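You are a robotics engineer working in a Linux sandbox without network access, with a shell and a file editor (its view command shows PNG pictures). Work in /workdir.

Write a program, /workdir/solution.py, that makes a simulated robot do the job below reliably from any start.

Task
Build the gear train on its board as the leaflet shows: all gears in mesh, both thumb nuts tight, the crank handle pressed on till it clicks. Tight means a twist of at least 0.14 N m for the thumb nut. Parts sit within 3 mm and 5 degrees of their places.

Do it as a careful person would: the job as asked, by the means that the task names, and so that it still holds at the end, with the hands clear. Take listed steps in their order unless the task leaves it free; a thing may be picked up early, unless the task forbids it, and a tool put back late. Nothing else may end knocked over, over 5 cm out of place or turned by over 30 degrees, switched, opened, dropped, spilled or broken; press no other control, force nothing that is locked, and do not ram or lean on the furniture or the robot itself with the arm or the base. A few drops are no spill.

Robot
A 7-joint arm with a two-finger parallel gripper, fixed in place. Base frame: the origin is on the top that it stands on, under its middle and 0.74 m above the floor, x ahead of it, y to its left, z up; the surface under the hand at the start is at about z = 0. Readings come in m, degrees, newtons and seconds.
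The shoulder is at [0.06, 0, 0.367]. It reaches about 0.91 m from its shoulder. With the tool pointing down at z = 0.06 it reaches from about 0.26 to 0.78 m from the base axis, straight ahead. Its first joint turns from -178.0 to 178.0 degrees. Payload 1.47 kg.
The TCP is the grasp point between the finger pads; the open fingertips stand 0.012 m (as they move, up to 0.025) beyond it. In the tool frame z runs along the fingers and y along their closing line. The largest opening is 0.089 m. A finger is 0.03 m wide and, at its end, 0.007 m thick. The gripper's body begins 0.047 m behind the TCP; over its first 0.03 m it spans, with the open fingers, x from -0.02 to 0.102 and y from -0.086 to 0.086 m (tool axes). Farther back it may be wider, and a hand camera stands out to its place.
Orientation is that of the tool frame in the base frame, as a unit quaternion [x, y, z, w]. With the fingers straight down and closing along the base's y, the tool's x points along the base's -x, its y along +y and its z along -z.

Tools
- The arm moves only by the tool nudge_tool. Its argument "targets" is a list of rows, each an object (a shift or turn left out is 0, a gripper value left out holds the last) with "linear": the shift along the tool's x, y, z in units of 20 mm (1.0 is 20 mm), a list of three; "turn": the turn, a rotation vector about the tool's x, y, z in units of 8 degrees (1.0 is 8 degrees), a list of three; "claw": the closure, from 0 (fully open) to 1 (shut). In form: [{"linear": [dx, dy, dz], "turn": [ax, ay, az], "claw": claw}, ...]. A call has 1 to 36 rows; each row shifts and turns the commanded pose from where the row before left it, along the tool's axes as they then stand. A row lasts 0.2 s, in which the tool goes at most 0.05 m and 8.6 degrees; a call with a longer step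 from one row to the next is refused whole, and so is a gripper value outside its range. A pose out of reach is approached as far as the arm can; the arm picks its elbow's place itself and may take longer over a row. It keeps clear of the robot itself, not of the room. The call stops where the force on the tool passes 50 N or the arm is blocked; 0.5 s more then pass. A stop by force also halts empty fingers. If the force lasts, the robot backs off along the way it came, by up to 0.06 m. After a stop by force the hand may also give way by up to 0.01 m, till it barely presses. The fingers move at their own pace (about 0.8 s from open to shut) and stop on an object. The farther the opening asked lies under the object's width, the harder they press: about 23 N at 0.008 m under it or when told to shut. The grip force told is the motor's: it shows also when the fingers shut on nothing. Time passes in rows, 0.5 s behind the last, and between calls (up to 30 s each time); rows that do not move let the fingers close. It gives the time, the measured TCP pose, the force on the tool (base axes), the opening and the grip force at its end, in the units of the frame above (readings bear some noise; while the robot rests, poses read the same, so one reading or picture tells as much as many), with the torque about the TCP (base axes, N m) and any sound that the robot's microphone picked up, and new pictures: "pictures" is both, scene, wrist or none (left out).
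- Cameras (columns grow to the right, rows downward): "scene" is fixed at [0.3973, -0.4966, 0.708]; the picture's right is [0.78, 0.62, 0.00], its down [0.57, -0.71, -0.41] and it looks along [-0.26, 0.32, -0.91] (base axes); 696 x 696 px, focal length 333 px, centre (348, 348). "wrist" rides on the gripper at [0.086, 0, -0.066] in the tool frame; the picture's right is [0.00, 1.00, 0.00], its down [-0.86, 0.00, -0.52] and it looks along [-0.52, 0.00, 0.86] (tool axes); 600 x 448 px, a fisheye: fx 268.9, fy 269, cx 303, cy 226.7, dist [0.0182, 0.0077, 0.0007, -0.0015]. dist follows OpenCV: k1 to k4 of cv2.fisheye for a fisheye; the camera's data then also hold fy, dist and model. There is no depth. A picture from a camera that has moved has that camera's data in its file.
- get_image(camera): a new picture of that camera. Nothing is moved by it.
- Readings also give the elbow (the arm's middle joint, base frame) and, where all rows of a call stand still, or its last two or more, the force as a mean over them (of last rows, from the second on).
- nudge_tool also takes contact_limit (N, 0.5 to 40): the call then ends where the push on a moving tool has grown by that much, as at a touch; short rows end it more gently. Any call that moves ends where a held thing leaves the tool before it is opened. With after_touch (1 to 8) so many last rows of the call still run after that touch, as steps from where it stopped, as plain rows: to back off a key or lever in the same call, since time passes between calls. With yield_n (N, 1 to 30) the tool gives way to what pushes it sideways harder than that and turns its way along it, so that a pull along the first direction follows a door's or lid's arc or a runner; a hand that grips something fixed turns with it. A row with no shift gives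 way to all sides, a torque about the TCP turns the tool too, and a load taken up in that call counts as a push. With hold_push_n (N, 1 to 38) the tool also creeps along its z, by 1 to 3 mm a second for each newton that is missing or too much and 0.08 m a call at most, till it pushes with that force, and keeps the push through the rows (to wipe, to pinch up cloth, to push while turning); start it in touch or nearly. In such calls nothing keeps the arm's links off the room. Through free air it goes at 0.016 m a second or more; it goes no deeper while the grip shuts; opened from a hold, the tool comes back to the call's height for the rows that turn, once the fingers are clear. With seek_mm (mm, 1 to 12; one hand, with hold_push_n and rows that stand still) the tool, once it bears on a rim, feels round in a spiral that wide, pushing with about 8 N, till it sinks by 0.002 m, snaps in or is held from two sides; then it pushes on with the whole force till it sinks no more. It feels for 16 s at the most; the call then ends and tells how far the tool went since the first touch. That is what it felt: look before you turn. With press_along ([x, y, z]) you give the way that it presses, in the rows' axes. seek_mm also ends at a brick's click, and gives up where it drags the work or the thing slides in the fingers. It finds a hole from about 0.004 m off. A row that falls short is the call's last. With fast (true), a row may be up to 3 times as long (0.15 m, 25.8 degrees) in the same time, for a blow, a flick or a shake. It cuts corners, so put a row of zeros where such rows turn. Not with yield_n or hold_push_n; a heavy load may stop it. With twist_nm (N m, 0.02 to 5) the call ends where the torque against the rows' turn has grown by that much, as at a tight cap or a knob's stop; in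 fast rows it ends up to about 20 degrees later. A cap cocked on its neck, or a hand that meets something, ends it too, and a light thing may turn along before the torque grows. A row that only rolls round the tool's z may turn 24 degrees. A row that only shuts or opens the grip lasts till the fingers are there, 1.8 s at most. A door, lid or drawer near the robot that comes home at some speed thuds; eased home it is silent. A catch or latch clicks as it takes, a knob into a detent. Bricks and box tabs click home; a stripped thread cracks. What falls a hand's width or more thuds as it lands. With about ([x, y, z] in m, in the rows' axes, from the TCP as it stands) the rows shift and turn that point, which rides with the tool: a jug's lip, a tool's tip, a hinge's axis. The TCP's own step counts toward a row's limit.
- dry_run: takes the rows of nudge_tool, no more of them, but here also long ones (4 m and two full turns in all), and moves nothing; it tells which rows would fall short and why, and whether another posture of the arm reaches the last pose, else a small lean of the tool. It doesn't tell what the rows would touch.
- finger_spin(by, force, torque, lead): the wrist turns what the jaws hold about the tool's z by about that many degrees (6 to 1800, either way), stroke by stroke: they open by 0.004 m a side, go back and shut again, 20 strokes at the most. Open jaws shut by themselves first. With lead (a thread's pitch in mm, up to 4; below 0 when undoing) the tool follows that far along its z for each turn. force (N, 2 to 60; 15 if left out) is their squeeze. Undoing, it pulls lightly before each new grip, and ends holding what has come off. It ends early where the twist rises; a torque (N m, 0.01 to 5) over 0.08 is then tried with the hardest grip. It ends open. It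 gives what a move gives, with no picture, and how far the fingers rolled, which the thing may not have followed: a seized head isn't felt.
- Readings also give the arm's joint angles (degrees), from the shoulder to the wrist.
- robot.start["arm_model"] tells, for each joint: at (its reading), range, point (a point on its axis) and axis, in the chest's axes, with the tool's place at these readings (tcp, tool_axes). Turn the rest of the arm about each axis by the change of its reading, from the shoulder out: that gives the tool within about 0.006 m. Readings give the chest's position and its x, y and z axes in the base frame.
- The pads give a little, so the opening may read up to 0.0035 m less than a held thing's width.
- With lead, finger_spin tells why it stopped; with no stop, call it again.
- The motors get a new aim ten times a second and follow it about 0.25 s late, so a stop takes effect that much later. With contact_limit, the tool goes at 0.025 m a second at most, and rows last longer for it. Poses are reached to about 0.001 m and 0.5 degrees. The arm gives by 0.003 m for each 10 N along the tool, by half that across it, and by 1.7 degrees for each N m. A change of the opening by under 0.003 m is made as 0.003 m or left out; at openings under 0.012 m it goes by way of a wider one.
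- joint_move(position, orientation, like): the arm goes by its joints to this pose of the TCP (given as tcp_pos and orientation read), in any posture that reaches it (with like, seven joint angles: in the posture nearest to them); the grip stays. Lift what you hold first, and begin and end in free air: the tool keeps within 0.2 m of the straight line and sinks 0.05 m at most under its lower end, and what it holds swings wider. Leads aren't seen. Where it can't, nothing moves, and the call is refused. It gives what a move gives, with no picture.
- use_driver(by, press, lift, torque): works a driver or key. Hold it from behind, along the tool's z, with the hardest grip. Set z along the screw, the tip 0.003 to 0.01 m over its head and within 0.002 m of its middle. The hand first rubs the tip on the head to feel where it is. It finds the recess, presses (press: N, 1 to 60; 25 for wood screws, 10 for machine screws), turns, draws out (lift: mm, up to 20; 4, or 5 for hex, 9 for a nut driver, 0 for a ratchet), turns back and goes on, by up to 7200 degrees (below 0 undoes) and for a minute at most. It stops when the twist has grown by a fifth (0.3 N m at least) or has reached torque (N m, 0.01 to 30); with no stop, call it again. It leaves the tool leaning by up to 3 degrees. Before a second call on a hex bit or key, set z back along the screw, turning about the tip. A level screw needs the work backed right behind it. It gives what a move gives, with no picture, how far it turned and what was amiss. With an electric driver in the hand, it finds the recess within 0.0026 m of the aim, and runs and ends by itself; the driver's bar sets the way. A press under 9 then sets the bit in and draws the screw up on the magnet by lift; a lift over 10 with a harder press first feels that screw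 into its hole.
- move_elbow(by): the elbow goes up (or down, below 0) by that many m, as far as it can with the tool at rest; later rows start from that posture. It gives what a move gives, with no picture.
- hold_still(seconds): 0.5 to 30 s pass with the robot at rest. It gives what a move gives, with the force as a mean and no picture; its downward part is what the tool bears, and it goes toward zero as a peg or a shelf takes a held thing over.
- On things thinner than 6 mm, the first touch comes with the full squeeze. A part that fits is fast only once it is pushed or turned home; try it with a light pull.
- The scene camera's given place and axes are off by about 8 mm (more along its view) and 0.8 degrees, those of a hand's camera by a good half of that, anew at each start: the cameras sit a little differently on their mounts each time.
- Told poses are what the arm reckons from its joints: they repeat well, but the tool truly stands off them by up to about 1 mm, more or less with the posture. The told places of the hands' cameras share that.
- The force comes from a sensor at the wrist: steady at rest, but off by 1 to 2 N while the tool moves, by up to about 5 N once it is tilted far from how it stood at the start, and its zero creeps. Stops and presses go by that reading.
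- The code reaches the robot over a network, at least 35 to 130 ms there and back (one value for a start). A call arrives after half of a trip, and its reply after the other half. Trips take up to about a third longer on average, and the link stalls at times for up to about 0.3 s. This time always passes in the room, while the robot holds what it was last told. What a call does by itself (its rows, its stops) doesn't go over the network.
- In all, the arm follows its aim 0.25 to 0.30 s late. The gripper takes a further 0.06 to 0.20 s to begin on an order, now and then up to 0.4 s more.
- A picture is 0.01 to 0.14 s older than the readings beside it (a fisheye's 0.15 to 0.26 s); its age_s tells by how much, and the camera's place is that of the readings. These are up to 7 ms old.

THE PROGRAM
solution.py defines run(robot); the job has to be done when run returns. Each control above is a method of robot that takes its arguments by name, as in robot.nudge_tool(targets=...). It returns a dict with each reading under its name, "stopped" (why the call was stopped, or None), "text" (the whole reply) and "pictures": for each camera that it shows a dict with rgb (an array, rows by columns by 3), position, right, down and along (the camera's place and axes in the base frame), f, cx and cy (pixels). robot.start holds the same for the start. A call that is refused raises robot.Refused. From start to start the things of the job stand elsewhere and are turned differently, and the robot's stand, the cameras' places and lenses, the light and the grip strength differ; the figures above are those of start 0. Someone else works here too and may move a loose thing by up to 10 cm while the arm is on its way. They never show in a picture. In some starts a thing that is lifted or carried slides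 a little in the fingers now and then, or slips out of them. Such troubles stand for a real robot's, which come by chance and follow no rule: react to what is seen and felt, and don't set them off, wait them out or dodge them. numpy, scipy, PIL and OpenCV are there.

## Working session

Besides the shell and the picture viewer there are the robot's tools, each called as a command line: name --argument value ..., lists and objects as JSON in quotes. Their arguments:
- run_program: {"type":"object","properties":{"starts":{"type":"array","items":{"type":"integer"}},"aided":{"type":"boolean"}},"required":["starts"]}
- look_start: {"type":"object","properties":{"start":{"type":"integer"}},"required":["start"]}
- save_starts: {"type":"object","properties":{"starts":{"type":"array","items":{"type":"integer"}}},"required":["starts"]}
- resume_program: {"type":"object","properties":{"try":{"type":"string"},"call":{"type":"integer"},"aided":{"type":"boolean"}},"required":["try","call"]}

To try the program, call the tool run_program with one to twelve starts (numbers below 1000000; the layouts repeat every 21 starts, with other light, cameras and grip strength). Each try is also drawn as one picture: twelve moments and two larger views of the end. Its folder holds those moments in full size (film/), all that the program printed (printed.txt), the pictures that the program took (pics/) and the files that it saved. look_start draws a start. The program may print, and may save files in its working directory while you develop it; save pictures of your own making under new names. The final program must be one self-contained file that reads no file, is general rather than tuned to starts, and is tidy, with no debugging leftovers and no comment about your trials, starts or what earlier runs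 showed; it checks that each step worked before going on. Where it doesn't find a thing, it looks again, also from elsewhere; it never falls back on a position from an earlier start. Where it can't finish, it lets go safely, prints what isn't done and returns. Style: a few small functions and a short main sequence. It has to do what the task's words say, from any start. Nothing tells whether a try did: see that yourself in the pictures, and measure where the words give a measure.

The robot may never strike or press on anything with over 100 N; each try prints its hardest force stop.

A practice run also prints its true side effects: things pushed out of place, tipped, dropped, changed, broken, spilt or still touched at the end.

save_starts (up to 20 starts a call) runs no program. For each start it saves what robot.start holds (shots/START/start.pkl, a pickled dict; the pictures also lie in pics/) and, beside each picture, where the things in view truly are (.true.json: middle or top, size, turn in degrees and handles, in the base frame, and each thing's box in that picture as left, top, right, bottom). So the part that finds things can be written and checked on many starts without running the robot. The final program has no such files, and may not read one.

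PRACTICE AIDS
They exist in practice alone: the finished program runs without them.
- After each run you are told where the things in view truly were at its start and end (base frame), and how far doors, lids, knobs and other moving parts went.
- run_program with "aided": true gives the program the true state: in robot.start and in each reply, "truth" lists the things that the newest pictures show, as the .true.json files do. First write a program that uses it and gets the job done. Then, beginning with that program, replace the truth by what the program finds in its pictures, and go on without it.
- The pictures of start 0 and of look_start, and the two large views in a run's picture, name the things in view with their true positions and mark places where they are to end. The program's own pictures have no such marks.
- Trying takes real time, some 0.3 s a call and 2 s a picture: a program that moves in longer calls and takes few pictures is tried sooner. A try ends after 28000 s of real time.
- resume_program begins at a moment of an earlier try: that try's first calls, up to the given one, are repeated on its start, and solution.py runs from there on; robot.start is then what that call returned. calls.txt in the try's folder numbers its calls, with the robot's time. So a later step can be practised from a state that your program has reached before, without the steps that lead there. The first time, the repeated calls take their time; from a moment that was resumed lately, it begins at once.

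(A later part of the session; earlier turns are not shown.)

```bash
cd /workdir && cat src/a_geo.py src/b_shapes.py src/c_cam.py src/d_arm.py
```

```text
"""Builds the gear train of the leaflet.  Lengths are in mm, angles in degrees, poses are 4x4."""
import collections
import contextlib
import functools
import itertools

import cv2
import numpy as np
from scipy.spatial.transform import Rotation


class Trouble(Exception):
    """A step did not work out."""


# ---------------------------------------------------------------- poses

def shift(x=0.0, y=0.0, z=0.0):
    pose = np.eye(4)
    pose[:3, 3] = x, y, z
    return pose


def turn(x=0.0, y=0.0, z=0.0):
    pose = np.eye(4)
    pose[:3, :3] = Rotation.from_rotvec([x, y, z], degrees=True).as_matrix()
    return pose


def motion(six):
    return shift(*six[:3]) @ turn(*six[3:6])


def rotvec(pose):
    return Rotation.from_matrix(pose[:3, :3]).as_rotvec(degrees=True)


def apply(pose, points):
    return np.asarray(points, float) @ pose[:3, :3].T + pose[:3, 3]


def heading(pose):
    return np.degrees(np.arctan2(pose[1, 0], pose[0, 0]))


def tilt(pose):
    return np.degrees(np.arccos(np.clip(pose[2, 2], -1, 1)))


def wrap(angle, period=360.0):
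    return (angle + period / 2) % period - period / 2


def downward(yaw, lean=0.0):
    """The tool pointing down, its camera side toward yaw; lean tips the wrist to that side."""
    return turn(z=yaw) @ turn(y=lean) @ turn(x=180)


inv = np.linalg.inv
norm = np.linalg.norm


# ---------------------------------------------------------------- shapes

def star(radii, x=0.0, repeat=1):
    """An outline from radii at even angles round (x, 0)."""
    r = np.tile(np.asarray(radii, float), repeat)
    a = np.linspace(0, 2 * np.pi, len(r), endpoint=False)
    return np.column_stack([x + r * np.cos(a), r * np.sin(a)])


def disc(radius, x=0.0):
    return star([radius], x, 48)


def hexagon(flats):
    return star([flats / np.sqrt(3)], 0, 6)


def oblong(x, y, length, width):
    return np.array([[-1, -1], [1, -1], [1, 1], [-1, 1]]) * [length / 2, width / 2] + [x, y]


def trace(outline, spacing, z):
    """Rows of point, tangent and outward normal along an outline at height z."""
    sides = np.roll(outline, -1, 0) - outline
    lengths = norm(sides, axis=1)
    along = np.arange(spacing / 2, lengths.sum(), spacing)
    i = np.searchsorted(np.cumsum(lengths), along)
    tangent, zero = (sides / lengths[:, None])[i], np.zeros(len(i))
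    point = outline[i] + tangent * (along - (np.cumsum(lengths) - lengths)[i])[:, None]
    return np.column_stack([point, zero + z, tangent, zero, tangent[:, ::-1] * [1, -1], zero])


class Shape:
    """Upright prisms (outline, foot, top) with holes (outline, top) through them."""
    CELL = 0.25

    def __init__(self, *solids, holes=()):
        self.solids, self.holes, corners = solids, holes, np.vstack([solid[0] for solid in solids])
        self.low, self.top = corners.min(0) - 3, max([solid[2] for solid in solids] + [hole[1] for hole in holes])
        self.middle = np.r_[(corners.min(0) + corners.max(0)) / 2, self.top / 2]
        self.radius, self.width = norm(corners - self.middle[:2], axis=1).max(), np.ptp(corners[:, 1])

    def heights(self):
        heights = np.zeros((2 * (self.middle[:2] - self.low) / self.CELL).astype(int)[::-1], np.float32)
        for outline, top in [solid[::2] for solid in self.solids] + [(hole[0], 0) for hole in self.holes]:
            cv2.fillPoly(heights, [np.int32((outline - self.low) / self.CELL * 16)], top, shift=4)
        return heights

    def rims(self):
        rims = [trace(outline, 1.2, z) * np.repeat([1, 1, -1], 3) for outline, top in self.holes for z in (0, top)]
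        for outline, foot, top in self.solids:
            for z, level in ((foot, foot + 0.1), (top, top - 0.1)):
                rim = trace(outline, 1.2, z)
                rims.append(rim[self.height(rim[:, :3] + 0.6 * rim[:, 6:]) < level])
        return np.vstack(rims)

    def height(self, points):
        i = np.clip(np.int32((points[..., :2] - self.low) / self.CELL + 0.5), 0, np.array(self.heights.shape[::-1]) - 1)
        return self.heights[i[..., 1], i[..., 0]]

    def edges(self, eye):
        """Points and tangents of the edges that are seen from eye (all in the shape's frame)."""
        edges = [self.rims]
        for outline, foot, top in self.solids:
            sides = np.roll(outline, -1, 0) - outline
            out = sides[:, ::-1] * [1, -1] / norm(sides, axis=1)[:, None]
            facing = ((eye[:2] - outline) * out).sum(1) > 0
            for i in np.flatnonzero((facing != np.roll(facing, 1)) & (norm(sides, axis=1) < 12)):
                edges += [[[*outline[i], z, 0, 0, 1, *(out[i] + out[i - 1]) / 2, 0]]
                          for z in np.arange(foot + 1.5, top - 1, 1.5)]
        point, tangent, out = np.split(np.vstack(edges), 3, axis=1)
        ray = (eye - point) / norm(eye - point, axis=1)[:, None]
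        path = point + 0.45 * out + ray * np.linspace(0.05, 1, 32)[:, None, None] ** 2 * (self.top + self.radius)
        hidden = ((path[..., 2] < self.height(path)) & (path[..., 2] > 0)).any(0)
        return point[~hidden], tangent[~hidden]

    def shadow(self, pose, eye):
        """Outlines on the table behind the shape, as seen from eye."""
        outlines = []
        for outline, foot, top in self.solids:
            points = apply(pose, np.vstack([np.insert(outline, 2, z, axis=1) for z in (foot, top)]))
            points = eye[:2] + (points - eye)[:, :2] * eye[2] / np.maximum(eye[2] - points[:, 2:], 20)
            outlines.append(cv2.convexHull(np.float32(points))[:, 0])
        return outlines


def wheel(teeth, root, tip, foot_width, tip_width):
    half = np.arcsin(np.array([-foot_width / root, -tip_width / tip, tip_width / tip, foot_width / root]) / 2)
    angles = (np.arange(teeth)[:, None] * 2 * np.pi / teeth + half).ravel()
    return np.tile([root, tip, tip, root], teeth)[:, None] * np.column_stack([np.cos(angles), np.sin(angles)])


def tube(height):
    return Shape((disc(9.75), 0.25, height - 0.25), holes=[(disc(4.3), height - 0.25)])


BOARD_TOP, PITCH, SHAFT_TOPS = 18.0, 52.5, (76.0, 89.0, 76.0, 89.0, 76.0)
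SLAB = oblong(0.25, 1.2, 338, 120.4)
LABELS = oblong(-141.15, 0, 20.2, 12.3), oblong(0, -52.9, 130.3, 12.3), oblong(134.95, -52.9, 26.4, 12.4)
MARKS = np.vstack([trace(SLAB, 6, BOARD_TOP)] + [trace(label, 2.5, BOARD_TOP) for label in LABELS])
BOARD = Shape((SLAB, 0, BOARD_TOP), *[(disc(4, (i - 2) * PITCH), BOARD_TOP, top) for i, top in enumerate(SHAFT_TOPS)])
PLATE_TOP = 101.0
PLATE = Shape((oblong(-7, 50, 270, 344), 70, PLATE_TOP), (disc(102), 0, PLATE_TOP + 1), (disc(84, 60), PLATE_TOP, 400))
LEAFLET = Shape(*[(oblong(0, (y + 198) / 2, 423, 198 - y), 0, (y + 9) * 1.66) for y in range(-3, 150, 4)])
WALL = Shape((oblong(0, 520, 3000, 220), 0, 2000))
LARGE, SMALL = wheel(30, 34.4, 39.7, 4.6, 1.0), wheel(12, 11.9, 17.1, 3.6, 1.0)
DOUBLE = Shape((LARGE, 0.5, 9), (disc(34.3), 9, 10), (SMALL, 10, 21), (disc(11.8), 21, 22), holes=[(disc(4.05), 22)])
OUTPUT = Shape((LARGE, 0.5, 9), (disc(34.3), 9, 10), (disc(9.9), 10, 12), (hexagon(15.5), 12, 23),
               holes=[(disc(4.05), 24)])
PINION = Shape((SMALL, 0.5, 10), (disc(11.8), 10, 11), (disc(10), 11, 47), (hexagon(15.5), 47, 57),
               holes=[(disc(4.05), 58)])
HANDLE = Shape((disc(8.25), 0.3, 25.7))
BAR = Shape(*[(oblong(x, 0, 40, 16), 0, 9.6) for x in (-PITCH / 2, PITCH / 2)],
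            *[(disc(11, x), 0, 9.6) for x in (-PITCH, 0, PITCH)], holes=[(disc(4.3, x), 9.6) for x in (-PITCH, 0, PITCH)])
NUT = Shape((star(13.2 + np.cos(np.arange(8) * np.pi / 4), 0, 6), 0, 14), holes=[(disc(4.1), 14)])
NUT.rims = np.vstack([NUT.rims, trace(disc(6.7), 1.0, 14.05)])  # its brass insert
CRANK = Shape((disc(12.4), 0, 9.8), (oblong(19.5, 0, 17, 14), 0, 9.8), (disc(7.7, 28), 0, 9.8), (disc(3.2, 28), 9.8, 21),
              holes=[(hexagon(16), 9.8)])
POINTER = Shape((disc(12.4), 0, 9.6), (np.array([[10, -7.2], [37, -0.5], [37, 0.5], [10, 7.2]]), 0, 9.6),
                holes=[(hexagon(16), 9.6)])


# ---------------------------------------------------------------- pictures

CAMERA = np.array([86.0, 0.0, -66.0])


def fingertip(opening):
    """How far the fingertips stand beyond the TCP."""
    return np.sqrt(55.0 ** 2 - (opening / 2 - 8.9) ** 2) - 30.0


def hand_boxes(opening):
    """Boxes (low corner, high corner) round the fingers and the gripper's body, in the tool frame."""
    half, tip = opening / 2, fingertip(opening)
    finger = [((-15.5, half, tip - 22), (15.5, half + 7.5, tip)),
              ((-15.5, half, tip - 42), (15.5, half + 13, tip - 17)),
              ((-17, half + 3, tip - 58), (17, half + 30, tip - 40)),
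              ((-17, 8, -65), (17, half + 42, tip - 50))]
    other = [((a[0], -b[1], a[2]), (b[0], -a[1], b[2])) for a, b in finger]
    return np.array(finger + other + [((-26, -45, -75), (26, 45, -47)), ((-38, -60, -150), (38, 60, -75))])


class View:
    """A picture with the pose of its camera; mount corrects the told pose."""

    def __init__(self, picture, mount=np.zeros(6), tool=None, opening=0.0):
        self.lens, self.tool, self.opening = picture, tool, opening
        self.rgb = cv2.GaussianBlur(picture["rgb"].astype(np.float32), (0, 0), 0.7)
        self.told = shift(*np.multiply(picture["position"], 1000))
        axes = np.column_stack([picture[k] for k in ("right", "down", "along")])
        self.told[:3, :3] = Rotation.from_matrix(axes).as_matrix()
        self.pose = self.told @ motion(mount)

    def project(self, points, pose=None):
        lens = self.lens
        x, y, z = np.moveaxis(apply(inv(self.pose if pose is None else pose), points), -1, 0)
        if lens.get("model") == "fisheye":
            r = np.hypot(x, y) + 1e-9
            t = np.arctan2(r, z)
            scale = t * np.polyval([*lens["dist"][::-1], 1], np.minimum(t, 1.5) ** 2) / r
        else:
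            scale = 1 / np.maximum(z, 1e-3)
        return np.stack([lens["cx"] + lens["f"] * x * scale,
                         lens["cy"] + lens.get("fy", lens["f"]) * y * scale], -1)

    def sample(self, pixels):
        return cv2.remap(self.rgb, pixels.astype(np.float32), None, cv2.INTER_LINEAR)

    def shows(self, points, margin=0.5):
        """Which points lie in the picture and are not behind the hand."""
        uv = self.project(points)
        size = np.array(self.rgb.shape[1::-1])
        seen = ((uv > 4) & (uv < size - 5)).all(-1)
        if self.tool is None:
            return seen
        seen &= norm(uv - [self.lens["cx"], self.lens["cy"]], axis=-1) < 285
        eye = apply(inv(self.tool), self.pose[:3, 3])
        ray = apply(inv(self.tool), points) - eye + 1e-9
        for low, high in hand_boxes(self.opening):
            a, b = (low - margin - eye) / ray, (high + margin - eye) / ray
            enter, leave = np.minimum(a, b).max(-1), np.maximum(a, b).min(-1)
            seen &= (enter > leave) | (enter > 1) | (leave < 0)
        return seen

    def match(self, points, tangents, reach):
        """The nearest strong colour edge across each model edge: pixel, normal and weight."""
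        uv = self.project(points)
        normal = (self.project(points + 0.1 * tangents) - uv)[:, ::-1] * [-1, 1]
        normal /= norm(normal, axis=1)[:, None] + 1e-12
        offsets = np.arange(-reach - 1, reach + 1.01, 0.25)
        colours = self.sample(uv[:, None] + offsets[:, None] * normal[:, None])
        slope = norm(colours[:, 4:] - colours[:, :-4], axis=-1) / np.sqrt(colours.mean((1, 2)) + 10)[:, None]
        before, peak, after, offsets = slope[:, :-2], slope[:, 1:-1], slope[:, 2:], offsets[3:-3]
        score = peak * ((peak >= before) & (peak > after)) * np.exp(-0.7 * (offsets / reach) ** 2)
        best = np.arange(len(uv)), score.argmax(1)
        a, b, c = before[best], peak[best], after[best]
        found = offsets[best[1]] + np.clip(0.125 * (a - c) / (a - 2 * b + c - 1e-9), -0.2, 0.2)
        return uv + found[:, None] * normal, normal, np.clip(b - 0.35, 0, 1) * (score[best] > 0)


def fit(model, spread, reaches):
    """Fits model edges to the pictures.

    model(x) lists (view, camera pose, thing's pose, edges function); x has the prior 0 +- spread.
    Returns x and the share of the edges that was found."""
    spread = np.asarray(spread, float)
    x = np.zeros(len(spread))
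    for reach in reaches:
        found = []
        for view, camera, thing, edges in model(x):
            placed = view.pose @ inv(camera) @ thing
            points, tangents = edges(apply(inv(thing), camera[:3, 3]))
            seen = view.shows(apply(placed, points))
            points = np.vstack([points[seen], points[:1]])
            tangents = np.vstack([tangents[seen], tangents[:1]])
            found.append((points, *view.match(apply(placed, points), tangents @ placed[:3, :3].T, reach)))

        def misses(y):
            return np.concatenate([((view.project(apply(thing, points), camera) - uv) * normal).sum(1)
                                   for (view, camera, thing, _), (points, uv, normal, _) in zip(model(y), found)])

        strength, miss = np.concatenate([f[3] for f in found]), misses(x)
        slopes = np.column_stack([(misses(x + 0.01 * d) - miss) / 0.01 for d in np.diag(spread)])
        step = np.zeros(len(x))
        for _ in range(8):
            weight = strength / (1 + ((miss + slopes @ step) / (0.25 * reach)) ** 2)
            step = -np.linalg.solve(slopes.T * weight @ slopes + np.eye(len(x)),
                                    slopes.T @ (weight * miss) + x / np.maximum(spread, 1e-9))
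        x = x + step * spread
    return x, np.mean((np.abs(miss + slopes @ step) < 0.7) & (strength > 0.2))


def board_edges(eye):
    return MARKS[:, :3], MARKS[:, 3:6]




# ---------------------------------------------------------------- the arm

SHOULDER = np.array([60.0, 0.0, 367.0])
LIMITS = np.array([[-165, -80, -60, 36, -100, -88, -163], [165, 112, 60, 180, 100, 170, 163]])


def polar(pose):
    """Distance and direction of a pose from the arm's first axis."""
    x, y = pose[:2, 3] - SHOULDER[:2]
    return np.hypot(x, y), np.degrees(np.arctan2(y, x))


def postures(pose):
    """All joint angles that reach a pose, at steps of the last joint."""
    def about(axis, angles):
        return Rotation.from_rotvec(np.multiply.outer(angles, np.eye(3)[axis])).as_matrix()

    upper, fore = np.array([52.5, 0, 293.0]), np.array([77.5, 0, 342.5])
    q7 = np.radians(np.arange(-163, 163.1, 1.0))
    wrist = pose[:3, :3] @ np.diag([-1, -1, 1]) @ about(2, -q7)
    v = (SHOULDER - pose[:3, 3]) @ wrist + [-76, 0, 247]
    cosine = ((v ** 2).sum(1) - upper @ upper - fore @ fore) / (2 * norm(upper) * norm(fore))
    q4 = np.arccos(np.clip(cosine, -1, 1)) + np.arctan2(*upper[::2]) + np.arctan2(*fore[::2])
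    u = about(1, -q4) @ -upper - fore * [-1, 1, 1]
    sine, found = -v[:, 1] / u[:, 0], []
    for q5 in (np.arcsin(np.clip(sine, -1, 1)), np.pi - np.arcsin(np.clip(sine, -1, 1))):
        q6 = np.arctan2(u[:, 0] * np.cos(q5), u[:, 2]) - np.arctan2(v[:, 0], v[:, 2])
        m = wrist @ about(1, -q6) @ about(2, -q5) @ about(1, -q4)
        for s in (1, -1):
            q = [np.arctan2(s * m[:, 1, 2], s * m[:, 0, 2]), s * np.arccos(np.clip(m[:, 2, 2], -1, 1)),
                 np.arctan2(s * m[:, 2, 1], -s * m[:, 2, 0]), q4, q5, q6, q7]
            found.append(wrap(np.degrees(np.column_stack(q)))[(abs(cosine) < 1) & (abs(sine) < 1)])
    found = np.vstack(found)
    return found[((found >= LIMITS[0]) & (found <= LIMITS[1])).all(1)]


def usual(pose):
    """The joint angles with the elbow most nearly upright, or None where the pose is out of reach."""
    return min(postures(pose), key=lambda joints: abs(joints[2]), default=None)


def between(start, end, step=45.0, angle=8.0):
    """Poses on the straight way from start to end."""
    way, spin = end[:3, 3] - start[:3, 3], rotvec(inv(start) @ end)
    count = int(max(norm(way) / step, norm(spin) / angle) + 0.999) or 1
    return [shift(*way * i / count) @ start @ turn(*spin * i / count) for i in range(1, count + 1)]


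def across(start, end):
    """Poses from start to end on a way that keeps off the robot's column and within the wrist's roll."""
    def split(pose):
        side = np.cross([0, 0, -1], pose[:3, 2])
        lean = side / (norm(side) + 1e-12) * (180 - tilt(pose))
        return np.r_[pose[:3, 3], lean, wrap(heading(turn(*-lean) @ pose) - polar(pose)[1]), polar(pose)[0]]

    a, b, fine = split(start), split(end), []
    for t in np.linspace(0, 1, 121):
        x, y, z, *lean, roll, distance = a + t * (b - a)
        radius, azimuth = polar(shift(x, y))
        radius = max(radius, min(235, distance + 300 * t * (1 - t)))
        fine.append(shift(SHOULDER[0], 0, z) @ turn(z=azimuth) @ shift(radius) @ turn(z=-azimuth) @ turn(*lean)
                    @ downward(azimuth + roll))
    poses = [start]
    for pose, following in zip(fine, fine[1:]):
        step = inv(poses[-1]) @ following
        if norm(step[:3, 3]) > 40 or norm(rotvec(step)) > 8.3:
            poses.append(pose)
    return poses + [end]


def rows(start, poses):
    steps = [inv(a) @ b for a, b in zip([start, *poses], poses)]
    return [{"linear": (step[:3, 3] / 20).tolist(), "turn": (rotvec(step) / 8).tolist()} for step in steps]


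class Arm:
    """The robot with its latest readings; goal is the pose that it was last told."""

    def __init__(self, robot):
        self.robot, self.mount, self.held, self.clicked = robot, np.zeros(6), None, False
        self.read(robot.start)
        self.goal = self.pose

    def read(self, reply):
        self.reply = reply
        self.pose = shift(*np.multiply(reply["tcp_pos"], 1000))
        self.pose[:3, :3] = Rotation.from_quat(reply["orientation"]).as_matrix()
        self.opening, self.joints = 1000 * reply["grip_width"], np.array(reply["joint angles"])
        self.clicked |= any(sound in str(reply.get("heard")) for sound in ("snap", "click"))
        if 'heard' in reply['text']: say(self, '    HEARD %r' % reply.get('heard')) if hasattr(self, 'goal') else 0  # DEV

    def follow(self, poses, opening=None, **options):
        """Runs through the poses, a row each; tells whether it got to the end."""
        targets = rows(self.goal, [p for a, b in zip([self.goal, *poses], poses) for p in between(a, b, 49, 8.5)])
        if opening is not None:
            targets[0]["claw"] = float(np.clip(1 - opening / 89, 0, 1))
        for i in range(0, len(targets), 36):
            self.read(self.robot.nudge_tool(targets=targets[i:i + 36], **options))
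            if self.reply["stopped"] or "out of reach" in self.reply["text"]:
                self.goal = self.pose
                return False
        self.goal = poses[-1]
        return True

    def move(self, pose, step=45.0, **options):
        return self.follow(between(self.goal, pose, step), **options)

    def rise(self, by, step=45.0, **options):
        return self.move(shift(z=by) @ self.goal, step, **options)

    def settle(self, pose):
        """Makes up for what the arm is off a pose nearby."""
        for _ in range(3):
            error = pose @ inv(self.pose)
            if norm(pose[:3, 3] - self.pose[:3, 3]) > 0.25 or norm(rotvec(error)) > 0.4:
                self.move(error @ self.goal, 6)

    def grip(self, opening):
        self.follow([self.goal], opening)

    def look(self):
        self.follow([self.goal] * 2, pictures="wrist")
        return View(self.reply["pictures"]["wrist"], self.mount, self.pose, self.opening)

    def can(self, poses):
        """Whether the arm gets through the poses without falling short."""
        poses = poses[::-(len(poses) // 36 + 1)][::-1]
        return "would fall short" not in self.robot.dry_run(targets=rows(self.goal, poses))["text"]

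    def unwind(self, pose):
        """Goes to a pose by the joints, into the usual posture."""
        with contextlib.suppress(self.robot.Refused):
            self.read(self.robot.joint_move(position=(pose[:3, 3] / 1000).tolist(), like=usual(pose).tolist(),
                                            orientation=Rotation.from_matrix(pose[:3, :3]).as_quat().tolist()))
            self.goal = self.pose if self.reply["stopped"] else pose
```

```bash
cd /workdir && cat src/e_parts.py src/f_moves.py src/g_find.py
```

```text
# ---------------------------------------------------------------- parts and surroundings

# The jaws close to width at x, with the fingertips down to floor and the hand at one of the yaws.
Hold = collections.namedtuple("Hold", "width floor yaws x", defaults=(range(0, 360, 15), 0.0))
# A way to rest: the part's pose in a frame on the table, the turn after which it looks the same, its holds.
Rest = collections.namedtuple("Rest", "pose period holds")
SIXTHS, ALONG = range(0, 360, 60), (0, 180)
ASKEW = [yaw + off for yaw in ALONG for off in (0, -10, 10)]
CROSSWISE = [yaw + 90 for yaw in ASKEW]


class Kind:
    """A kind of part.  It is fitted by its first hold; one with a girth can also lie, its foot toward x."""

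    def __init__(self, name, colour, shape, period, *holds, girth=None, slope=0.0):
        self.name, self.colour, self.shape = name, colour, shape
        self.rests = [Rest(np.eye(4), period, holds)]
        if girth:
            pose = shift(z=girth / 2 + 0.32 * slope) @ turn(y=-90 - slope) @ shift(z=-shape.top / 2)
            spots = [min(shape.top / 2 - room, 0) for room in (15, 23)] if shape.top > 20 else [0]
            self.rests.append(Rest(pose, 360, [Hold(girth, 1.5, ALONG, x) for x in spots]
                                   + [Hold(girth, 1.5, ASKEW), Hold(shape.top, 1.5, CROSSWISE)]))


KINDS = {kind.name: kind for kind in (
    Kind("short spacer", "white", tube(11.5), 15, Hold(20, 1.5), girth=20),
    Kind("medium spacer", "teal", tube(23), 15, Hold(20, 9), girth=20),
    Kind("long spacer", "grey", tube(34.5), 15, Hold(20, 18), girth=20),
    Kind("handle", "yellow", HANDLE, 15, Hold(17, 12), girth=17),
    Kind("pinion", "yellow", PINION, 60, Hold(15.5, 48, SIXTHS), Hold(20, 34), girth=20, slope=10),
    *[Kind(colour + " gear", colour, DOUBLE, 60, Hold(33.3, 11.5, range(15, 360, 30)))
      for colour in ("blue", "red", "green")],
    Kind("output gear", "orange", OUTPUT, 60, Hold(15.5, 13.5, SIXTHS), Hold(17.5, 13.5)),
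    Kind("bridge bar", "white", BAR, 180, Hold(22, 1.5, ALONG), *[Hold(22, 1.5, ASKEW, x) for x in (0, -PITCH, PITCH)]),
    Kind("thumb nut", "black", NUT, 60, Hold(25.5, 2.5, SIXTHS), Hold(27, 2.5), girth=25.5),
    Kind("crank", "red", CRANK, 360, Hold(25, 1.5, ALONG), Hold(48, 1.5, CROSSWISE, 11.6),
         Hold(6.4, 11.5, x=28)),
    Kind("pointer", "blue", POINTER, 360, Hold(25, 1.5, ALONG),
         Hold(25, 1.5, [yaw + off for yaw in ASKEW for off in (-14, 14)]), Hold(49, 1.5, CROSSWISE, 12)))}


class Part:
    def __init__(self, kind, frame, lying=False, score=0.0):
        self.kind, self.frame, self.lying, self.score = kind, frame, lying, score
        self.rest = kind.rests[lying]

    @property
    def pose(self):
        return self.frame @ self.rest.pose

    @property
    def middle(self):
        return apply(self.pose, self.kind.shape.middle)


def skin(low, high, step):
    """Points on the faces of a box."""
    grid = np.stack(np.meshgrid(*[np.linspace(a, b, int((b - a) / step) + 2) for a, b in zip(low, high)]), -1)
    return grid[((grid == low) | (grid == high)).any(-1)]


@functools.lru_cache
def hand_points(opening, margin):
    """Points on the hand, its camera and the wrist, grown by a margin except toward the gap between the fingers."""
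    wide = [((64, -22, -100), (106, 22, -45)), ((26, -15, -150), (70, 15, -80)),
            ((-72, -35, -165), (-38, 35, -95)), ((-52, -52, -300), (52, 52, -150))]
    return np.vstack([skin(low - [margin, margin * (low[1] < 0), 0], high + [margin, margin * (high[1] > 0), 0],
                           5 if high[2] > -48 else 12) for low, high in np.vstack([hand_boxes(opening), wide])])


def forearm_points(pose, joints):
    """Points on the underside of the wrist and the forearm."""
    wrist = pose @ turn(z=180 - joints[6]) @ shift(76, 0, -247) @ turn(y=-joints[5])
    ball = np.vstack([np.insert(disc(radius)[::4], 2, z, axis=1) for radius, z in ((60, -12), (45, -42), (20, -58))])
    return (apply(wrist, np.outer(np.linspace(0, -340, 12), [0, 0, 1]))[:, None] + ball).reshape(-1, 3)


class Scene:
    """What stands on the table, as a map of heights."""
    CELL, LOW, SIZE = 2.0, np.array([-400.0, -1100.0]), (1100, 750)

    def __init__(self, board, wood=None):
        self.board, self.wood, self.loose, self.built, self.barred = board, wood, [], [], []
        self.bare = np.zeros(self.SIZE, bool)
        self.leaflets = [board @ shift(x, 185) for x in (-55, 55)]  # where it may be, until it has been measured

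    def shaft(self, index, z=0.0):
        return self.board @ shift((index - 2) * PITCH, 0, z)

    def home(self):
        """A pose in free air, high over the board."""
        azimuth = polar(self.board)[1]
        return shift(SHOULDER[0], 0, 290) @ turn(z=azimuth) @ shift(310) @ downward(0)

    def heights(self):
        grid = np.zeros(self.SIZE, np.float32)
        things = [(PLATE, np.eye(4)), (BOARD, self.board), (WALL, self.board)] + [(LEAFLET, pose) for pose in self.leaflets]
        prisms = []
        for shape, pose in things + [(part.kind.shape, part.pose) for part in self.loose + self.built]:
            if tilt(pose) < 20:
                prisms += [(pose, outline, pose[2, 3] + top) for outline, _, top in shape.solids]
            else:
                points = apply(pose, shape.rims[:, :3])
                prisms.append((np.eye(4), cv2.convexHull(np.float32(points[:, :2]))[:, 0], points[:, 2].max()))
        for pose, outline, top in sorted(prisms, key=lambda prism: prism[2]):
            cells = (outline @ pose[:2, :2].T + pose[:2, 3] - self.LOW) / self.CELL
            cv2.fillPoly(grid, [np.round(cells * 16).astype(np.int32)], float(top), shift=4)
        return grid

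    def gap(self, grid, pose, points, tuck=0.0):
        """The least height of the points, at a pose, over what is under them; up to tuck they fit under the plate."""
        points = apply(pose, points)
        floor = grid[self.cells(points)]
        return (points[:, 2] - floor * ((floor != PLATE_TOP) | (points[:, 2] > tuck))).min()

    def arm_gap(self, grid, pose, joints):
        """The same for the forearm; the robot keeps clear of its own column."""
        points = forearm_points(pose, joints)
        return self.gap(grid, np.eye(4), points[norm(points[:, :2] - SHOULDER[:2], axis=1) > 88])

    def cells(self, points):
        i = np.clip(np.round((points[:, :2] - self.LOW) / self.CELL).astype(int), 0, np.array(self.SIZE[::-1]) - 1)
        return i[:, 1], i[:, 0]




# ---------------------------------------------------------------- getting about

def strain(scene, grid, pose):
    """How far the elbow has to swing aside for a pose; infinite where it is out of reach or the forearm lacks room."""
    barred = any(norm(pose[:2, 3] - other[:2, 3]) < 30 and norm(rotvec(inv(other) @ pose)) < 25 for other in scene.barred)
    joints = None if barred or abs(wrap(heading(pose) - polar(pose)[1])) > 152 else usual(pose)
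    return np.inf if joints is None or scene.arm_gap(grid, pose, joints) < 0 else abs(joints[2])


def route(arm, scene, target, opening, load=None, margin=12):
    """A way to a pose that stays low but clears everything; load is points carried with the hand."""
    grid, points = scene.heights(), hand_points(round(opening), margin)
    if norm(target[:2, 3] - arm.goal[:2, 3]) > 40:
        grid = np.maximum(grid, max([part.pose[2, 3] + part.kind.shape.top for part in scene.loose], default=60))
    if load is not None:
        points = np.vstack([points] + [load + [x, y, 0] for x in (-margin, margin) for y in (-margin, margin)])
    ends = [shift(z=min(arm.goal[2, 3], target[2, 3]) - pose[2, 3]) @ pose for pose in (arm.goal, target)]
    way = across(*ends)
    lifts = np.array([margin - min(scene.gap(grid, pose, points) for pose in between(a, b, 12) + [a])
                      for a, b in zip(way, way[1:])])
    lifts = np.maximum(np.r_[lifts, target[2, 3] - ends[1][2, 3]], np.r_[arm.goal[2, 3] - ends[0][2, 3], lifts])
    for i, pose in enumerate(way):
        joints = usual(shift(z=lifts[i]) @ pose)
        if joints is not None:
            lifts[i] += max(margin - scene.arm_gap(grid, shift(z=lifts[i]) @ pose, joints), 0)
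    lifts = (lifts - 22.0 * abs(np.subtract.outer(*[np.arange(len(way))] * 2))).max(1).clip(0)
    if lifts.max() > 300:
        return None
    way = [shift(z=lift) @ pose for lift, pose in zip(lifts, way)]
    return between(arm.goal, way[0], 30) + way + [way[-1]] * 2 + between(way[-1], target, 30)


def travel(arm, scene, target, opening=None, load=None, then=()):
    """Goes to a pose, from a posture that also allows the poses that are to follow."""
    width = max(arm.opening, opening or 0)
    contorted = np.abs(arm.joints[[2, 4]]).max() > 95 and norm(target[:2, 3] - arm.goal[:2, 3]) > 60
    poses = route(arm, scene, target, width, load)
    if poses is not None and (contorted or not arm.can([*poses, *then])):
        home = scene.home()
        print('  unwind', arm.joints, contorted)  # DEV
        way = route(arm, scene, home, width, load)
        arm.follow(way if way and arm.can(way) else between(arm.goal, shift(z=home[2, 3] - arm.goal[2, 3]) @ arm.goal))
        arm.unwind(home)
        poses = route(arm, scene, target, width, load)
        if poses is not None and not arm.can([*poses, *then]):
            print('  cannot', arm.robot.dry_run(targets=rows(arm.goal, [*poses, *then][::-2][::-1]))['text'][:300])  # DEV
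            poses = None
    if poses is None or not arm.follow(poses, opening):
        if arm.held:
            arm.held.check(arm)
        scene.barred.append(target)
        raise Trouble("the way is barred")
    joints = usual(target)
    if joints is not None and abs(arm.joints[2]) > abs(joints[2]) + 20:
        before = arm.joints  # DEV
        arm.read(arm.robot.move_elbow(by=0.25))
        print('    elbow', before.round(), arm.joints.round(), (inv(target) @ arm.pose)[:3, 3])  # DEV


def viewpoints(scene, point, distance, toward, leaning):
    """Poses that show the point, if possible with the camera toward a direction and the hand leaning so far."""
    grid, eye = scene.heights(), CAMERA + distance * np.array([-0.4, 0, 0.917])
    azimuth = polar(shift(*point))[1]
    wanted = 0 if toward is None else wrap(toward - azimuth)
    choices = itertools.product(range(-45, 40, 10), wanted + np.arange(-180, 180, 20))
    sight = np.linspace(CAMERA, eye, 30)[:-7]
    for lean, roll in sorted(choices, key=lambda c: abs(c[0] - leaning) + abs(c[1] - wanted) / (5 if toward is None else 1)):
        pose = shift(*point) @ downward(azimuth + roll, lean) @ shift(*-eye)
        if (polar(pose)[0] > 170 and scene.gap(grid, pose, hand_points(89, 12)) > 13
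                and scene.gap(grid, pose, sight) > 0 and strain(scene, grid, pose) < 15):
            yield pose


def view_of(arm, scene, point, distance, toward=None, leaning=-3):
    for pose in itertools.islice(viewpoints(scene, point, distance, toward, leaning), 4):
        with contextlib.suppress(Trouble):
            travel(arm, scene, pose, 89)
            return arm.look()
    return None




# ---------------------------------------------------------------- finding the board

def plan_view(view, frame, low, high, cell):
    """The picture laid onto the plane of frame: colours, what is seen, and the points."""
    x, y = np.meshgrid(np.arange(low[0], high[0], cell), np.arange(low[1], high[1], cell))
    points = apply(frame, np.dstack([x, y, 0 * x]))
    seen = view.shows(points[::3, ::3], 3) & (apply(inv(view.pose), points[::3, ::3])[..., 2] > 0)
    return view.sample(view.project(points)), np.kron(seen, np.ones((3, 3), bool))[:len(x), :len(x[0])], points


def spot_board(views):
    """Poses at which the pictures show a grey slab with wood around it; the best first."""
    layers = []
    for view in views:
        colours, seen, points = plan_view(view, shift(z=BOARD_TOP), (-50, -800), (850, 800), 5)
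        warmth = np.log((colours[..., 0] + 3) / (colours[..., 2] + 3))
        wood = np.percentile(warmth[seen & (colours.sum(-1) > 120)], 88)
        layers.append([seen & (warmth < wood - 0.35), seen & (abs(warmth - wood) < 0.25), seen])
    grey, wooden, count = np.sum(layers, 0, np.float32)
    grey, wooden = grey / count.clip(1), wooden / count.clip(1)
    x, y = np.meshgrid(*[np.arange(-42, 43) * 5.0] * 2)
    best, yaws = np.zeros_like(grey), np.zeros_like(grey)
    for yaw in range(-180, 0, 3):
        c, s = np.cos(np.radians(yaw)), np.sin(np.radians(yaw))
        beyond = np.maximum(abs(c * x + s * y) - 169, abs(c * y - s * x) - 60)
        rim, ring = np.float32((beyond < 0) & (beyond > -20)), np.float32((beyond > 0) & (beyond < 25))
        score = cv2.filter2D(grey, -1, rim / rim.sum()) * cv2.filter2D(wooden, -1, ring / ring.sum())
        yaws[score > best], best = yaw, np.maximum(best, score)
    best[(points[..., 0] < 80) | (norm(points[..., :2], axis=-1) > 700)] = 0
    while best.max() > 0.2:
        i = np.unravel_index(best.argmax(), best.shape)
        pose = shift(*points[i][:2]) @ turn(z=yaws[i])
        print('spot', best[i], pose[:2, 3], heading(pose))  # DEV
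        yield pose if apply(inv(pose), SHOULDER)[1] < 0 else pose @ turn(z=180)
        best[norm(points - points[i], axis=-1) < 200] = 0


def look_round(arm, board):
    """Pictures from all sides of the place where the board is thought to be."""
    scene, (distance, azimuth) = Scene(board), polar(board)
    views = []
    for roll, height, lean in ((-120, 190, 0), (-60, 230, 0), (0, 170, 0), (0, 230, -20), (60, 230, 0), (120, 190, 0)):
        spot = shift(SHOULDER[0]) @ turn(z=azimuth) @ shift(max(distance, 270 - 3 * lean), 0, height)
        with contextlib.suppress(Trouble):
            travel(arm, scene, spot @ downward(roll, lean), 89)
            views.append(arm.look())
    return views


def calibrate(views):
    """Fits the board's pose together with the camera's mount; None where the pictures do not show the board."""
    for guess in itertools.islice(spot_board(views), 2):
        x, share = fit(lambda x: [(v, v.told @ motion(x[:6]), guess @ motion(x[6:]), board_edges) for v in views],
                       [6, 6, 8, 0.7, 0.7, 0.7, 8, 8, 0, 0, 0, 2], [14, 12, 10, 8, 6, 4, 3, 2, 1.5, 1.5])
        print('calibrate', round(share, 2), x, (guess @ motion(x[6:]))[:2, 3], heading(guess @ motion(x[6:])))  # DEV
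        if share > 0.65:
            return guess @ motion(x[6:]), x[:6]
    return None


def find_board(arm):
    """The board's pose and the pictures that it was found in."""
    for guess in itertools.islice(spot_board([View(arm.robot.start["pictures"]["scene"])]), 3):
        views = look_round(arm, guess)
        found = calibrate(views) if len(views) > 2 else None
        if found:
            board, arm.mount = found
            for i, v in enumerate(views): v.pose = v.told @ motion(arm.mount); keep(v, f'cal{i}')  # DEV
            return board, [View(view.lens, arm.mount, view.tool, view.opening) for view in views]
    raise Trouble("the board was not found")
```

```bash
cd /workdir && cat src/h_detect.py src/i_plan.py
```

```text
# ---------------------------------------------------------------- finding the parts

# Colours as log(red / green), log(blue / green) and log brightness, all less those of the table's wood.
TINTS = {"yellow": (0, -1.05, 0.05), "orange": (0.75, -0.33, 0.3), "red": (0.92, 0, 0), "blue": (-0.45, 1.0, -0.1),
         "teal": (-0.87, 0.23, -0.2), "green": (-1.05, -0.2, -0.13),
         "white": (-0.15, 0.23, 0.18), "grey": (-0.13, 0.23, -0.25), "black": (-0.08, 0.13, -0.75)}
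FAMILIES = {("wood",): (0, 0), ("white", "grey", "black"): (-0.13, 0.2), ("yellow",): (0, -0.7),
            ("red", "orange"): (0.6, -0.1), ("blue",): (-0.3, 0.8), ("teal", "green"): (-0.6, 0.03)}


def tint(colours):
    red, green, blue = np.moveaxis(np.log(colours + 8), -1, 0)
    return np.stack([red - green, blue - green, np.maximum(np.maximum(red, green), blue)], -1)


def wood_tint(board, views):
    ring = apply(board, trace(oblong(0, 0, 400, 180), 4, 0)[:, :3])
    return np.median(np.vstack([tint(v.sample(v.project(ring)[None]))[0][v.shows(ring)] for v in views]), axis=0)


class Plan:
    """A picture laid onto the table, with each cell put into a family of colours."""
    CELL, REACH = 1.25, 260

    def __init__(self, scene, view):
        self.eye, self.low = view.pose[:3, 3], view.pose[:2, 3] + 100 * view.pose[:2, 2] - self.REACH
        colours, self.seen, self.points = plan_view(view, np.eye(4), self.low, self.low + 2 * self.REACH, self.CELL)
        self.tints = tint(colours) - np.float32(scene.wood)
        self.family = np.argmin([norm(self.tints[..., :2] - np.float32(hue), axis=-1) for hue in FAMILIES.values()], 0)
        wood = np.float32(self.seen & (self.family == 0))
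        self.tints[..., 2] -= cv2.blur(self.tints[..., 2] * wood, (51, 51)) / (cv2.blur(wood, (51, 51)) + 1e-3)
        self.family[(self.family == 0) & (self.tints[..., 2] < -0.7)] = 1
        self.seen &= norm(self.points[..., :2] - self.eye[:2], axis=-1) < 1.4 * self.eye[2]
        self.seen[[0, -1]] = self.seen[:, [0, -1]] = False

    def mask(self, shape, pose, grow=0):
        """The cells that a shape hides."""
        mask = np.zeros(self.seen.shape, np.uint8)
        for outline in shape.shadow(pose, self.eye):
            cv2.fillConvexPoly(mask, np.int32((outline - self.low) / self.CELL * 16), 1, shift=4)
        return cv2.dilate(mask, np.ones((2 * grow + 1,) * 2)) > 0

    def share(self, part, colour):
        """How much of a part's place is seen to have a colour."""
        shape = part.kind.shape
        rays = apply(part.pose, shape.middle + 0.8 * (shape.rims[:, :3] - shape.middle)) - self.eye
        cells = (self.eye[:2] - rays[:, :2] * self.eye[2] / rays[:, 2:].clip(max=-1) - self.low) / self.CELL
        family = np.float32(self.seen & (self.family == [colour in names for names in FAMILIES].index(True)))
        return cv2.remap(family, np.float32(cells)[None], None, cv2.INTER_NEAREST).mean()

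    def blobs(self, family, known):
        """Outlines of the patches of a family of colours."""
        mask = cv2.morphologyEx(np.uint8(known & (self.family == family)), cv2.MORPH_CLOSE, np.ones((3, 3)))
        outlines = cv2.findContours(mask, cv2.RETR_CCOMP, cv2.CHAIN_APPROX_NONE)[0]
        cv2.fillPoly(mask, [o for o in outlines if 0 < cv2.contourArea(o, True) * self.CELL ** 2 < 450], 1)
        mask = cv2.morphologyEx(mask, cv2.MORPH_OPEN, np.ones((3, 3)))
        outlines = cv2.findContours(mask, cv2.RETR_CCOMP, cv2.CHAIN_APPROX_NONE)[0]
        return [o for o in outlines if -12000 < cv2.contourArea(o, True) * self.CELL ** 2 < -150]

    def match(self, outline, known, part):
        """Slides a part to where its silhouette best covers a patch, and scores the overlap."""
        corner = outline.mean((0, 1)).round() - 80
        centre = self.low + (corner + 80) * self.CELL
        for _ in range(2):
            outlines = part.kind.shape.shadow(part.pose, self.eye)
            points = np.vstack(outlines)
            off = centre - (points.min(0) + points.max(0)) / 2
            part.frame = shift(*off * (1 - part.middle[2] / self.eye[2])) @ part.frame
        blob, stencil = np.zeros((160, 160), np.float32), np.zeros((132, 132), np.float32)
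        cv2.fillPoly(blob, [np.int32(outline - corner)], 1)
        for points in outlines:
            cv2.fillConvexPoly(stencil, np.int32(((points + off - self.low) / self.CELL - corner - 14) * 16), 1, shift=4)
        window = cv2.warpAffine(known, np.c_[np.eye(2), -corner], (160, 160))
        both, shown = (cv2.matchTemplate(image, stencil, cv2.TM_CCORR) for image in (blob * window, window))
        overlap = both / ((blob * window).sum() + (shown + stencil.sum()) / 2 - both + 1)
        y, x = np.unravel_index(overlap.argmax(), overlap.shape)
        part.frame = shift(*np.array([x - 14, y - 14]) * self.CELL * (1 - part.middle[2] / self.eye[2])) @ part.frame
        part.score = overlap.max()
        return part


def identify(scene, plan, known, outline, colours):
    """The part that best explains a patch."""
    blob = cv2.fillPoly(np.zeros(known.shape, np.uint8), [outline], 1)
    tints, area = plan.tints[blob > 0], blob.sum() * plan.CELL ** 2
    seen = np.r_[np.median(tints[:, :2], axis=0), np.percentile(tints[:, 2], 65)]
    spot = plan.points[blob > 0].mean(0)
    rim, ring = (cv2.dilate(blob, np.ones((size, size))) > blob for size in (5, 13))
    if (abs(apply(inv(scene.board), spot)[:2]) < SLAB.max(0)).all():
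        spot[2] = BOARD_TOP
    elif (ring * known * (plan.family == 0)).sum() < 0.55 * (ring * known).sum():
        return None
    mixed = 1 - np.isin(plan.family[blob > 0], (0, list(FAMILIES).index(colours))).mean()
    flaw, parts = 0.7 * (1 - known[rim].mean()) + 1.5 * max(mixed - 0.22, 0), []
    for kind in KINDS.values():
        miss = norm((seen - TINTS[kind.colour]) * [1, 1, 1 if "grey" in colours else 0.3])
        for lying, rest in enumerate(kind.rests if kind.colour in colours else ()):
            part = Part(kind, shift(*spot), lying)
            if 0.35 < area / plan.mask(kind.shape, part.pose).sum() / plan.CELL ** 2 < 2:
                for yaw in range(0, rest.period, 15 if rest.period > 60 else 60):
                    parts.append(plan.match(outline, known, Part(kind, shift(*spot) @ turn(z=yaw), lying)))
                    parts[-1].score -= flaw + 0.4 * max(miss - 0.15, 0) + 0.06 * (lying != (kind.name == "handle"))
                    parts[-1].seen = seen  # DEV
    return max(parts, key=lambda part: part.score, default=None)


def detect(scene, plan):
    """The loose parts that a picture shows."""
    known = plan.seen & ~plan.mask(PLATE, np.eye(4), 2)
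    if len(scene.leaflets) == 1:
        known &= ~plan.mask(LEAFLET, scene.leaflets[0])
    for part in scene.built:
        known &= ~plan.mask(part.kind.shape, part.pose, 3)
    parts = []
    for family, colours in list(enumerate(FAMILIES))[1:]:
        here = np.float32(known & ~plan.mask(BOARD, scene.board, 2) if "grey" in colours else known)
        parts += [identify(scene, plan, here, outline, colours) for outline in plan.blobs(family, here > 0)]
    return [part for part in parts if part and part.score > 0.5]


def observe(scene, view):
    """Brings the list of loose parts up to date with a picture."""
    plan = Plan(scene, view)
    scene.bare[scene.cells(plan.points[plan.seen & (plan.family == 0)])] = True
    found = detect(scene, plan)
    for part in found:
        part.score -= norm(part.middle - plan.eye) / 2000
    parts = found + [part for part in scene.loose if plan.share(part, "wood") < 0.6]
    scene.loose = []
    for part in sorted(parts, key=lambda part: -part.score):
        if all(norm(part.middle - other.middle) > other.kind.shape.width / 2 + 8
               or (part.kind is not other.kind and part.score > max(other.score - 0.1, 0.5)) for other in scene.loose):
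            scene.loose.append(part)
    return found


def survey(arm, scene, kind=None):
    """Looks the table over, from where the hand is; with a kind, only till one of them is seen."""
    grid = scene.heights()
    spots = apply(scene.board, [(x, y, 0) for x in range(-570, 601, 90) for y in range(-300, 331, 90)])
    spots = spots[(grid[scene.cells(spots)] < 60) & (spots[:, 0] > -40) & (norm(spots - SHOULDER, axis=1) < 920)]
    while len(spots) and not any(part.kind is kind and part.score > 0.45 for part in scene.loose):
        nearest = norm(spots - arm.pose[:3, 3], axis=1).argmin()
        aim = (spots[nearest] + spots[norm(spots - spots[nearest], axis=1) < 200].mean(0)) / 2
        view, spots = view_of(arm, scene, aim, 270), np.delete(spots, nearest, 0)
        if view:
            keep(view, 's')  # DEV
            observe(scene, view)
            around = spots[:, None] + np.insert(disc(55)[::6], 2, 0, axis=1)
            spots = spots[~(view.shows(around).all(1) & (norm(spots - view.pose[:3, 3], axis=1) < 330))]


def find_leaflet(scene):
    """Fits the leaflet's footprint to the place behind the board where no bare table was seen."""
    x, y = np.meshgrid(np.arange(-224, 225, 2.0), np.arange(-14, 160, 2.0))
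    outside = np.float32(np.maximum(abs(x) - 210, -y) > 0)
    inside = np.float32(np.maximum(abs(x) - 210, -y) > -14) - outside
    x, y = np.meshgrid(np.arange(-334, 335, 2.0), np.arange(-114, 200, 2.0))
    results = []
    for frame in (scene.board @ shift(0, 222) @ turn(z=yaw) for yaw in range(-20, 21)):
        bare = np.float32(scene.bare[scene.cells(apply(frame, np.c_[x.ravel(), y.ravel(), 0 * x.ravel()]))])
        score = cv2.matchTemplate(bare.reshape(x.shape), outside / outside.sum() - inside / inside.sum(), cv2.TM_CCORR)
        _, most, _, (column, row) = cv2.minMaxLoc(score)
        results.append((most, frame @ shift(2 * column - 110, 2 * row - 100)))
    score, pose = best(results)
    print('leaflet', score, (inv(scene.board) @ pose)[:2, 3], heading(inv(scene.board) @ pose))  # DEV
    if score > 0.4:
        scene.leaflets = [pose]


# ---------------------------------------------------------------- measuring

def refine(view, shape, base, tail, spread, reaches=(6, 4, 3, 2, 1.5)):
    """Moves base so that the shape at base @ tail fits the picture; gives the share that fits and the new base.

    Blur and chamfers change how large a thing looks, so the fit may swell the shape a little."""
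    def model(x):
        swell = shift(*shape.middle) @ np.diag([1 + x[6]] * 3 + [1]) @ shift(*-shape.middle)
        return [(view, view.pose, base @ motion(x) @ tail @ swell, shape.edges)]

    x, share = fit(model, [*spread, 0.25 / shape.radius], reaches)
    refine.swell = x[6] * shape.radius  # DEV
    return share, base @ motion(x)


def best(results):
    return max(results, key=lambda result: result[0])


def measure(view, part, slack, rise, turned=60):
    """Fits a resting part to a picture; it may be off by slack sideways, by rise in height, and turned."""
    shape, tail, period = part.kind.shape, part.rest.pose, part.rest.period
    share, frame = refine(view, shape, part.frame, tail, [slack, slack, rise, 0, 0, 8 * (period > 60)])
    for yaws in [range(1 - turned // 2, turned // 2, 4)] * (period == 60) + [[0]]:
        share, frame = best(refine(view, shape, frame @ turn(z=yaw), tail,
                                   [slack / 6, slack / 6, rise / 4, 0, 0, 3 * (period > 15)], [2, 1.5]) for yaw in yaws)
    part.frame = frame
    return share


def board_in(view, scene):
    """The small move that takes the board to where this picture shows it."""
    x, share = fit(lambda x: [(view, view.pose, scene.board @ motion(x), board_edges)], [1, 1, 0.5, 0, 0, 0.2], [4, 3, 2, 1.5])
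    print('    board', round(share, 2), x[:3])  # DEV
    return scene.board @ motion(x) @ inv(scene.board) if share > 0.25 else np.eye(4)


def hole_shows(view, handle, height):
    """Whether the handle's end at that height has a dark middle."""
    rings = [np.insert(disc(radius), 2, height, axis=1) for radius in (0.5, 1.5, 2.5, 5.5)]
    light = view.sample(view.project(apply(handle.pose, rings)))[..., :2].mean(-1)
    middle, rim = light[:3].min(), np.percentile(light[3], 30)
    print('    hole', height, middle / rim)  # DEV
    return middle < 0.8 * rim


def orient(arm, scene, handle):
    """Turns the frame of a lying handle so that its foot has the hole; tells whether a standing one is upside down."""
    if not handle.lying:
        view = arm.look()
        return measure(view, handle, 1, 0.5) > 0.3 and hole_shows(view, handle, HANDLE.top)
    for _ in range(2):
        view = view_of(arm, scene, handle.middle, 170, heading(handle.frame), 25)
        if view and measure(view, handle, 1, 0.5) > 0.3 and apply(inv(handle.frame), view.pose[:3, 3])[0] > 70:
            keep(view, 'hole', handle)  # DEV
            handle.frame = handle.frame @ turn(z=0 if hole_shows(view, handle, 0) else 180)
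            return False
        handle.frame = handle.frame @ turn(z=180)
    raise Trouble("the ends of the handle cannot be seen")


def locate(arm, scene, kind):
    """Finds a loose part of a kind and measures it from close by."""
    for attempt in range(10):
        if not any(part.kind is kind for part in scene.loose):
            survey(arm, scene, kind)
        guess = max((part for part in scene.loose if part.kind is kind), key=lambda part: part.score, default=None)
        if guess is None:
            break
        view = view_of(arm, scene, guess.middle, 170, polar(guess.frame)[1] + 110 * wrap(attempt, 3) if attempt else None)
        for part in observe(scene, view) if view else ():
            if part.kind is kind and norm(part.middle - guess.middle) < 30:
                share = measure(view, part, 3, 0.2)
                print('  located', kind.name, part.lying, 'score %.2f share %.2f' % (part.score, share), part.middle, heading(part.frame))  # DEV
                keep(view, 'near', part)  # DEV
                if share > 0.35:
                    return part
        for part in scene.loose:
            part.score -= 0.15 * (part.kind is kind and norm(part.middle - guess.middle) < 30)
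        scene.loose = [part for part in scene.loose if part.score > 0.25]
    raise Trouble(f"no {kind.name} was found")


# ---------------------------------------------------------------- choosing grasps

PLAY = 11  # the fingers pass a part this much wider than they hold it
LEANS = sorted(range(-65, 50, 5), key=abs)
# The tool's pose at the pick and where it goes in from, the width held, and the part's pose in the tool's frame.
Grasp = collections.namedtuple("Grasp", "tool entry width inside")


def hold_pose(hold, yaw, lean):
    """The tool's pose in the frame that the part rests in."""
    aside = np.clip(lean / 2.5, -9, 9)
    edge = hold.floor + (17 - abs(aside)) * np.sin(np.radians(abs(lean)))
    return shift(hold.x, 0, edge) @ downward(yaw, lean) @ shift(-aside, 0, -fingertip(hold.width))


class Planner:
    """Rates poses of the hand by their room and by the arm's posture."""

    def __init__(self, scene):
        self.scene, self.grid, self.known = scene, scene.heights(), {}

    def short(self, tool, width, margin=2, tuck=0.0):
        """How much higher than the pose the hand has to stay."""
        return max(0.4 - self.scene.gap(self.grid, tool, hand_points(round(width + PLAY), margin), tuck), 0)

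    def cost(self, tool, width, hover, drop=0.0):
        """The cost of coming down to a pose by hover, and letting go at most drop above it."""
        key = (*np.round(tool[:3, 3] / 2), *np.round(tool[:3, :2].ravel() * 30), width)
            short = self.short(tool, width) if tool[2, 2] < -0.4 else np.inf
            self.known[key] = np.inf if short > drop else (
                short + sum(cost for margin, cost in ((5, 20), (10, 6)) if self.short(tool, width, margin) > short + 2)
                + max(strain(self.scene, self.grid, shift(z=up) @ tool) for up in (short, hover)) / 2
                + abs(wrap(heading(tool) - polar(tool)[1])) / 15)

    def goal(self, goals, inside, width, hover, drop):
        """The cheapest of the goals for a held part, with its cost."""
        return min(((self.cost(goal @ inv(inside), width, hover, drop), goal) for goal in goals), key=lambda c: c[0])

    def grasp(self, part, holds, goals, hover, drop, leans=LEANS):
        """The cheapest way to take a part to one of the goals, or None."""
        least, chosen = 200.0, None
        for lean, (rank, hold) in itertools.product(leans, enumerate(holds)):
            for yaw in hold.yaws if abs(lean) + 15 * rank < least else ():
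                tool = entry = part.frame @ hold_pose(hold, yaw, lean)
                cost = abs(lean) + 15 * rank + self.cost(tool, hold.width, 40)
                if cost == np.inf and polar(tool)[0] < 300 and not self.short(tool, hold.width, 2, 62):
                    entry = tool @ shift(z=-35)
                    cost = abs(lean) + 15 * rank + 30 + self.cost(entry, hold.width, 40) + strain(self.scene, self.grid, tool)
                if cost < least:
                    cost += self.goal(goals, inv(tool) @ part.pose, hold.width, hover, drop)[0]
                    if cost < least:
                        least, chosen = cost, Grasp(tool, entry, hold.width, inv(tool) @ part.pose)
        print('    grasp cost', round(least), chosen and (round(180 - tilt(chosen.tool)), round(wrap(heading(chosen.tool) - polar(chosen.tool)[1])), chosen.width))  # DEV
        return chosen


def free_spots(scene, kind, near):
    """Poses on bare table, within easy reach, at which a part could stand."""
    room = cv2.distanceTransform(np.uint8(cv2.morphologyEx(np.uint8(scene.bare), cv2.MORPH_CLOSE, np.ones((5, 5)))
                                          & (scene.heights() == 0)), cv2.DIST_L2, 3) * scene.CELL
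    spots = np.array([(SHOULDER[0] + r * np.cos(a), r * np.sin(a), 0)
                      for r in range(300, 600, 20) for a in np.radians(np.arange(-90, 91, 3))])
    room = room[scene.cells(spots)] - kind.shape.radius
    cost = (norm(spots - near, axis=1) / 4 + abs(norm(spots[:, :2] - SHOULDER[:2], axis=1) - 470) / 2
            + 4 * (65 - room).clip(0) + 1e6 * (room < 15))
    while cost.min() < 1e6:
        spot = spots[cost.argmin()]
        cost[norm(spots - spot, axis=1) < 70] = 1e6
        yield [shift(*spot) @ turn(z=yaw) for yaw in range(0, 360, 15)]
```

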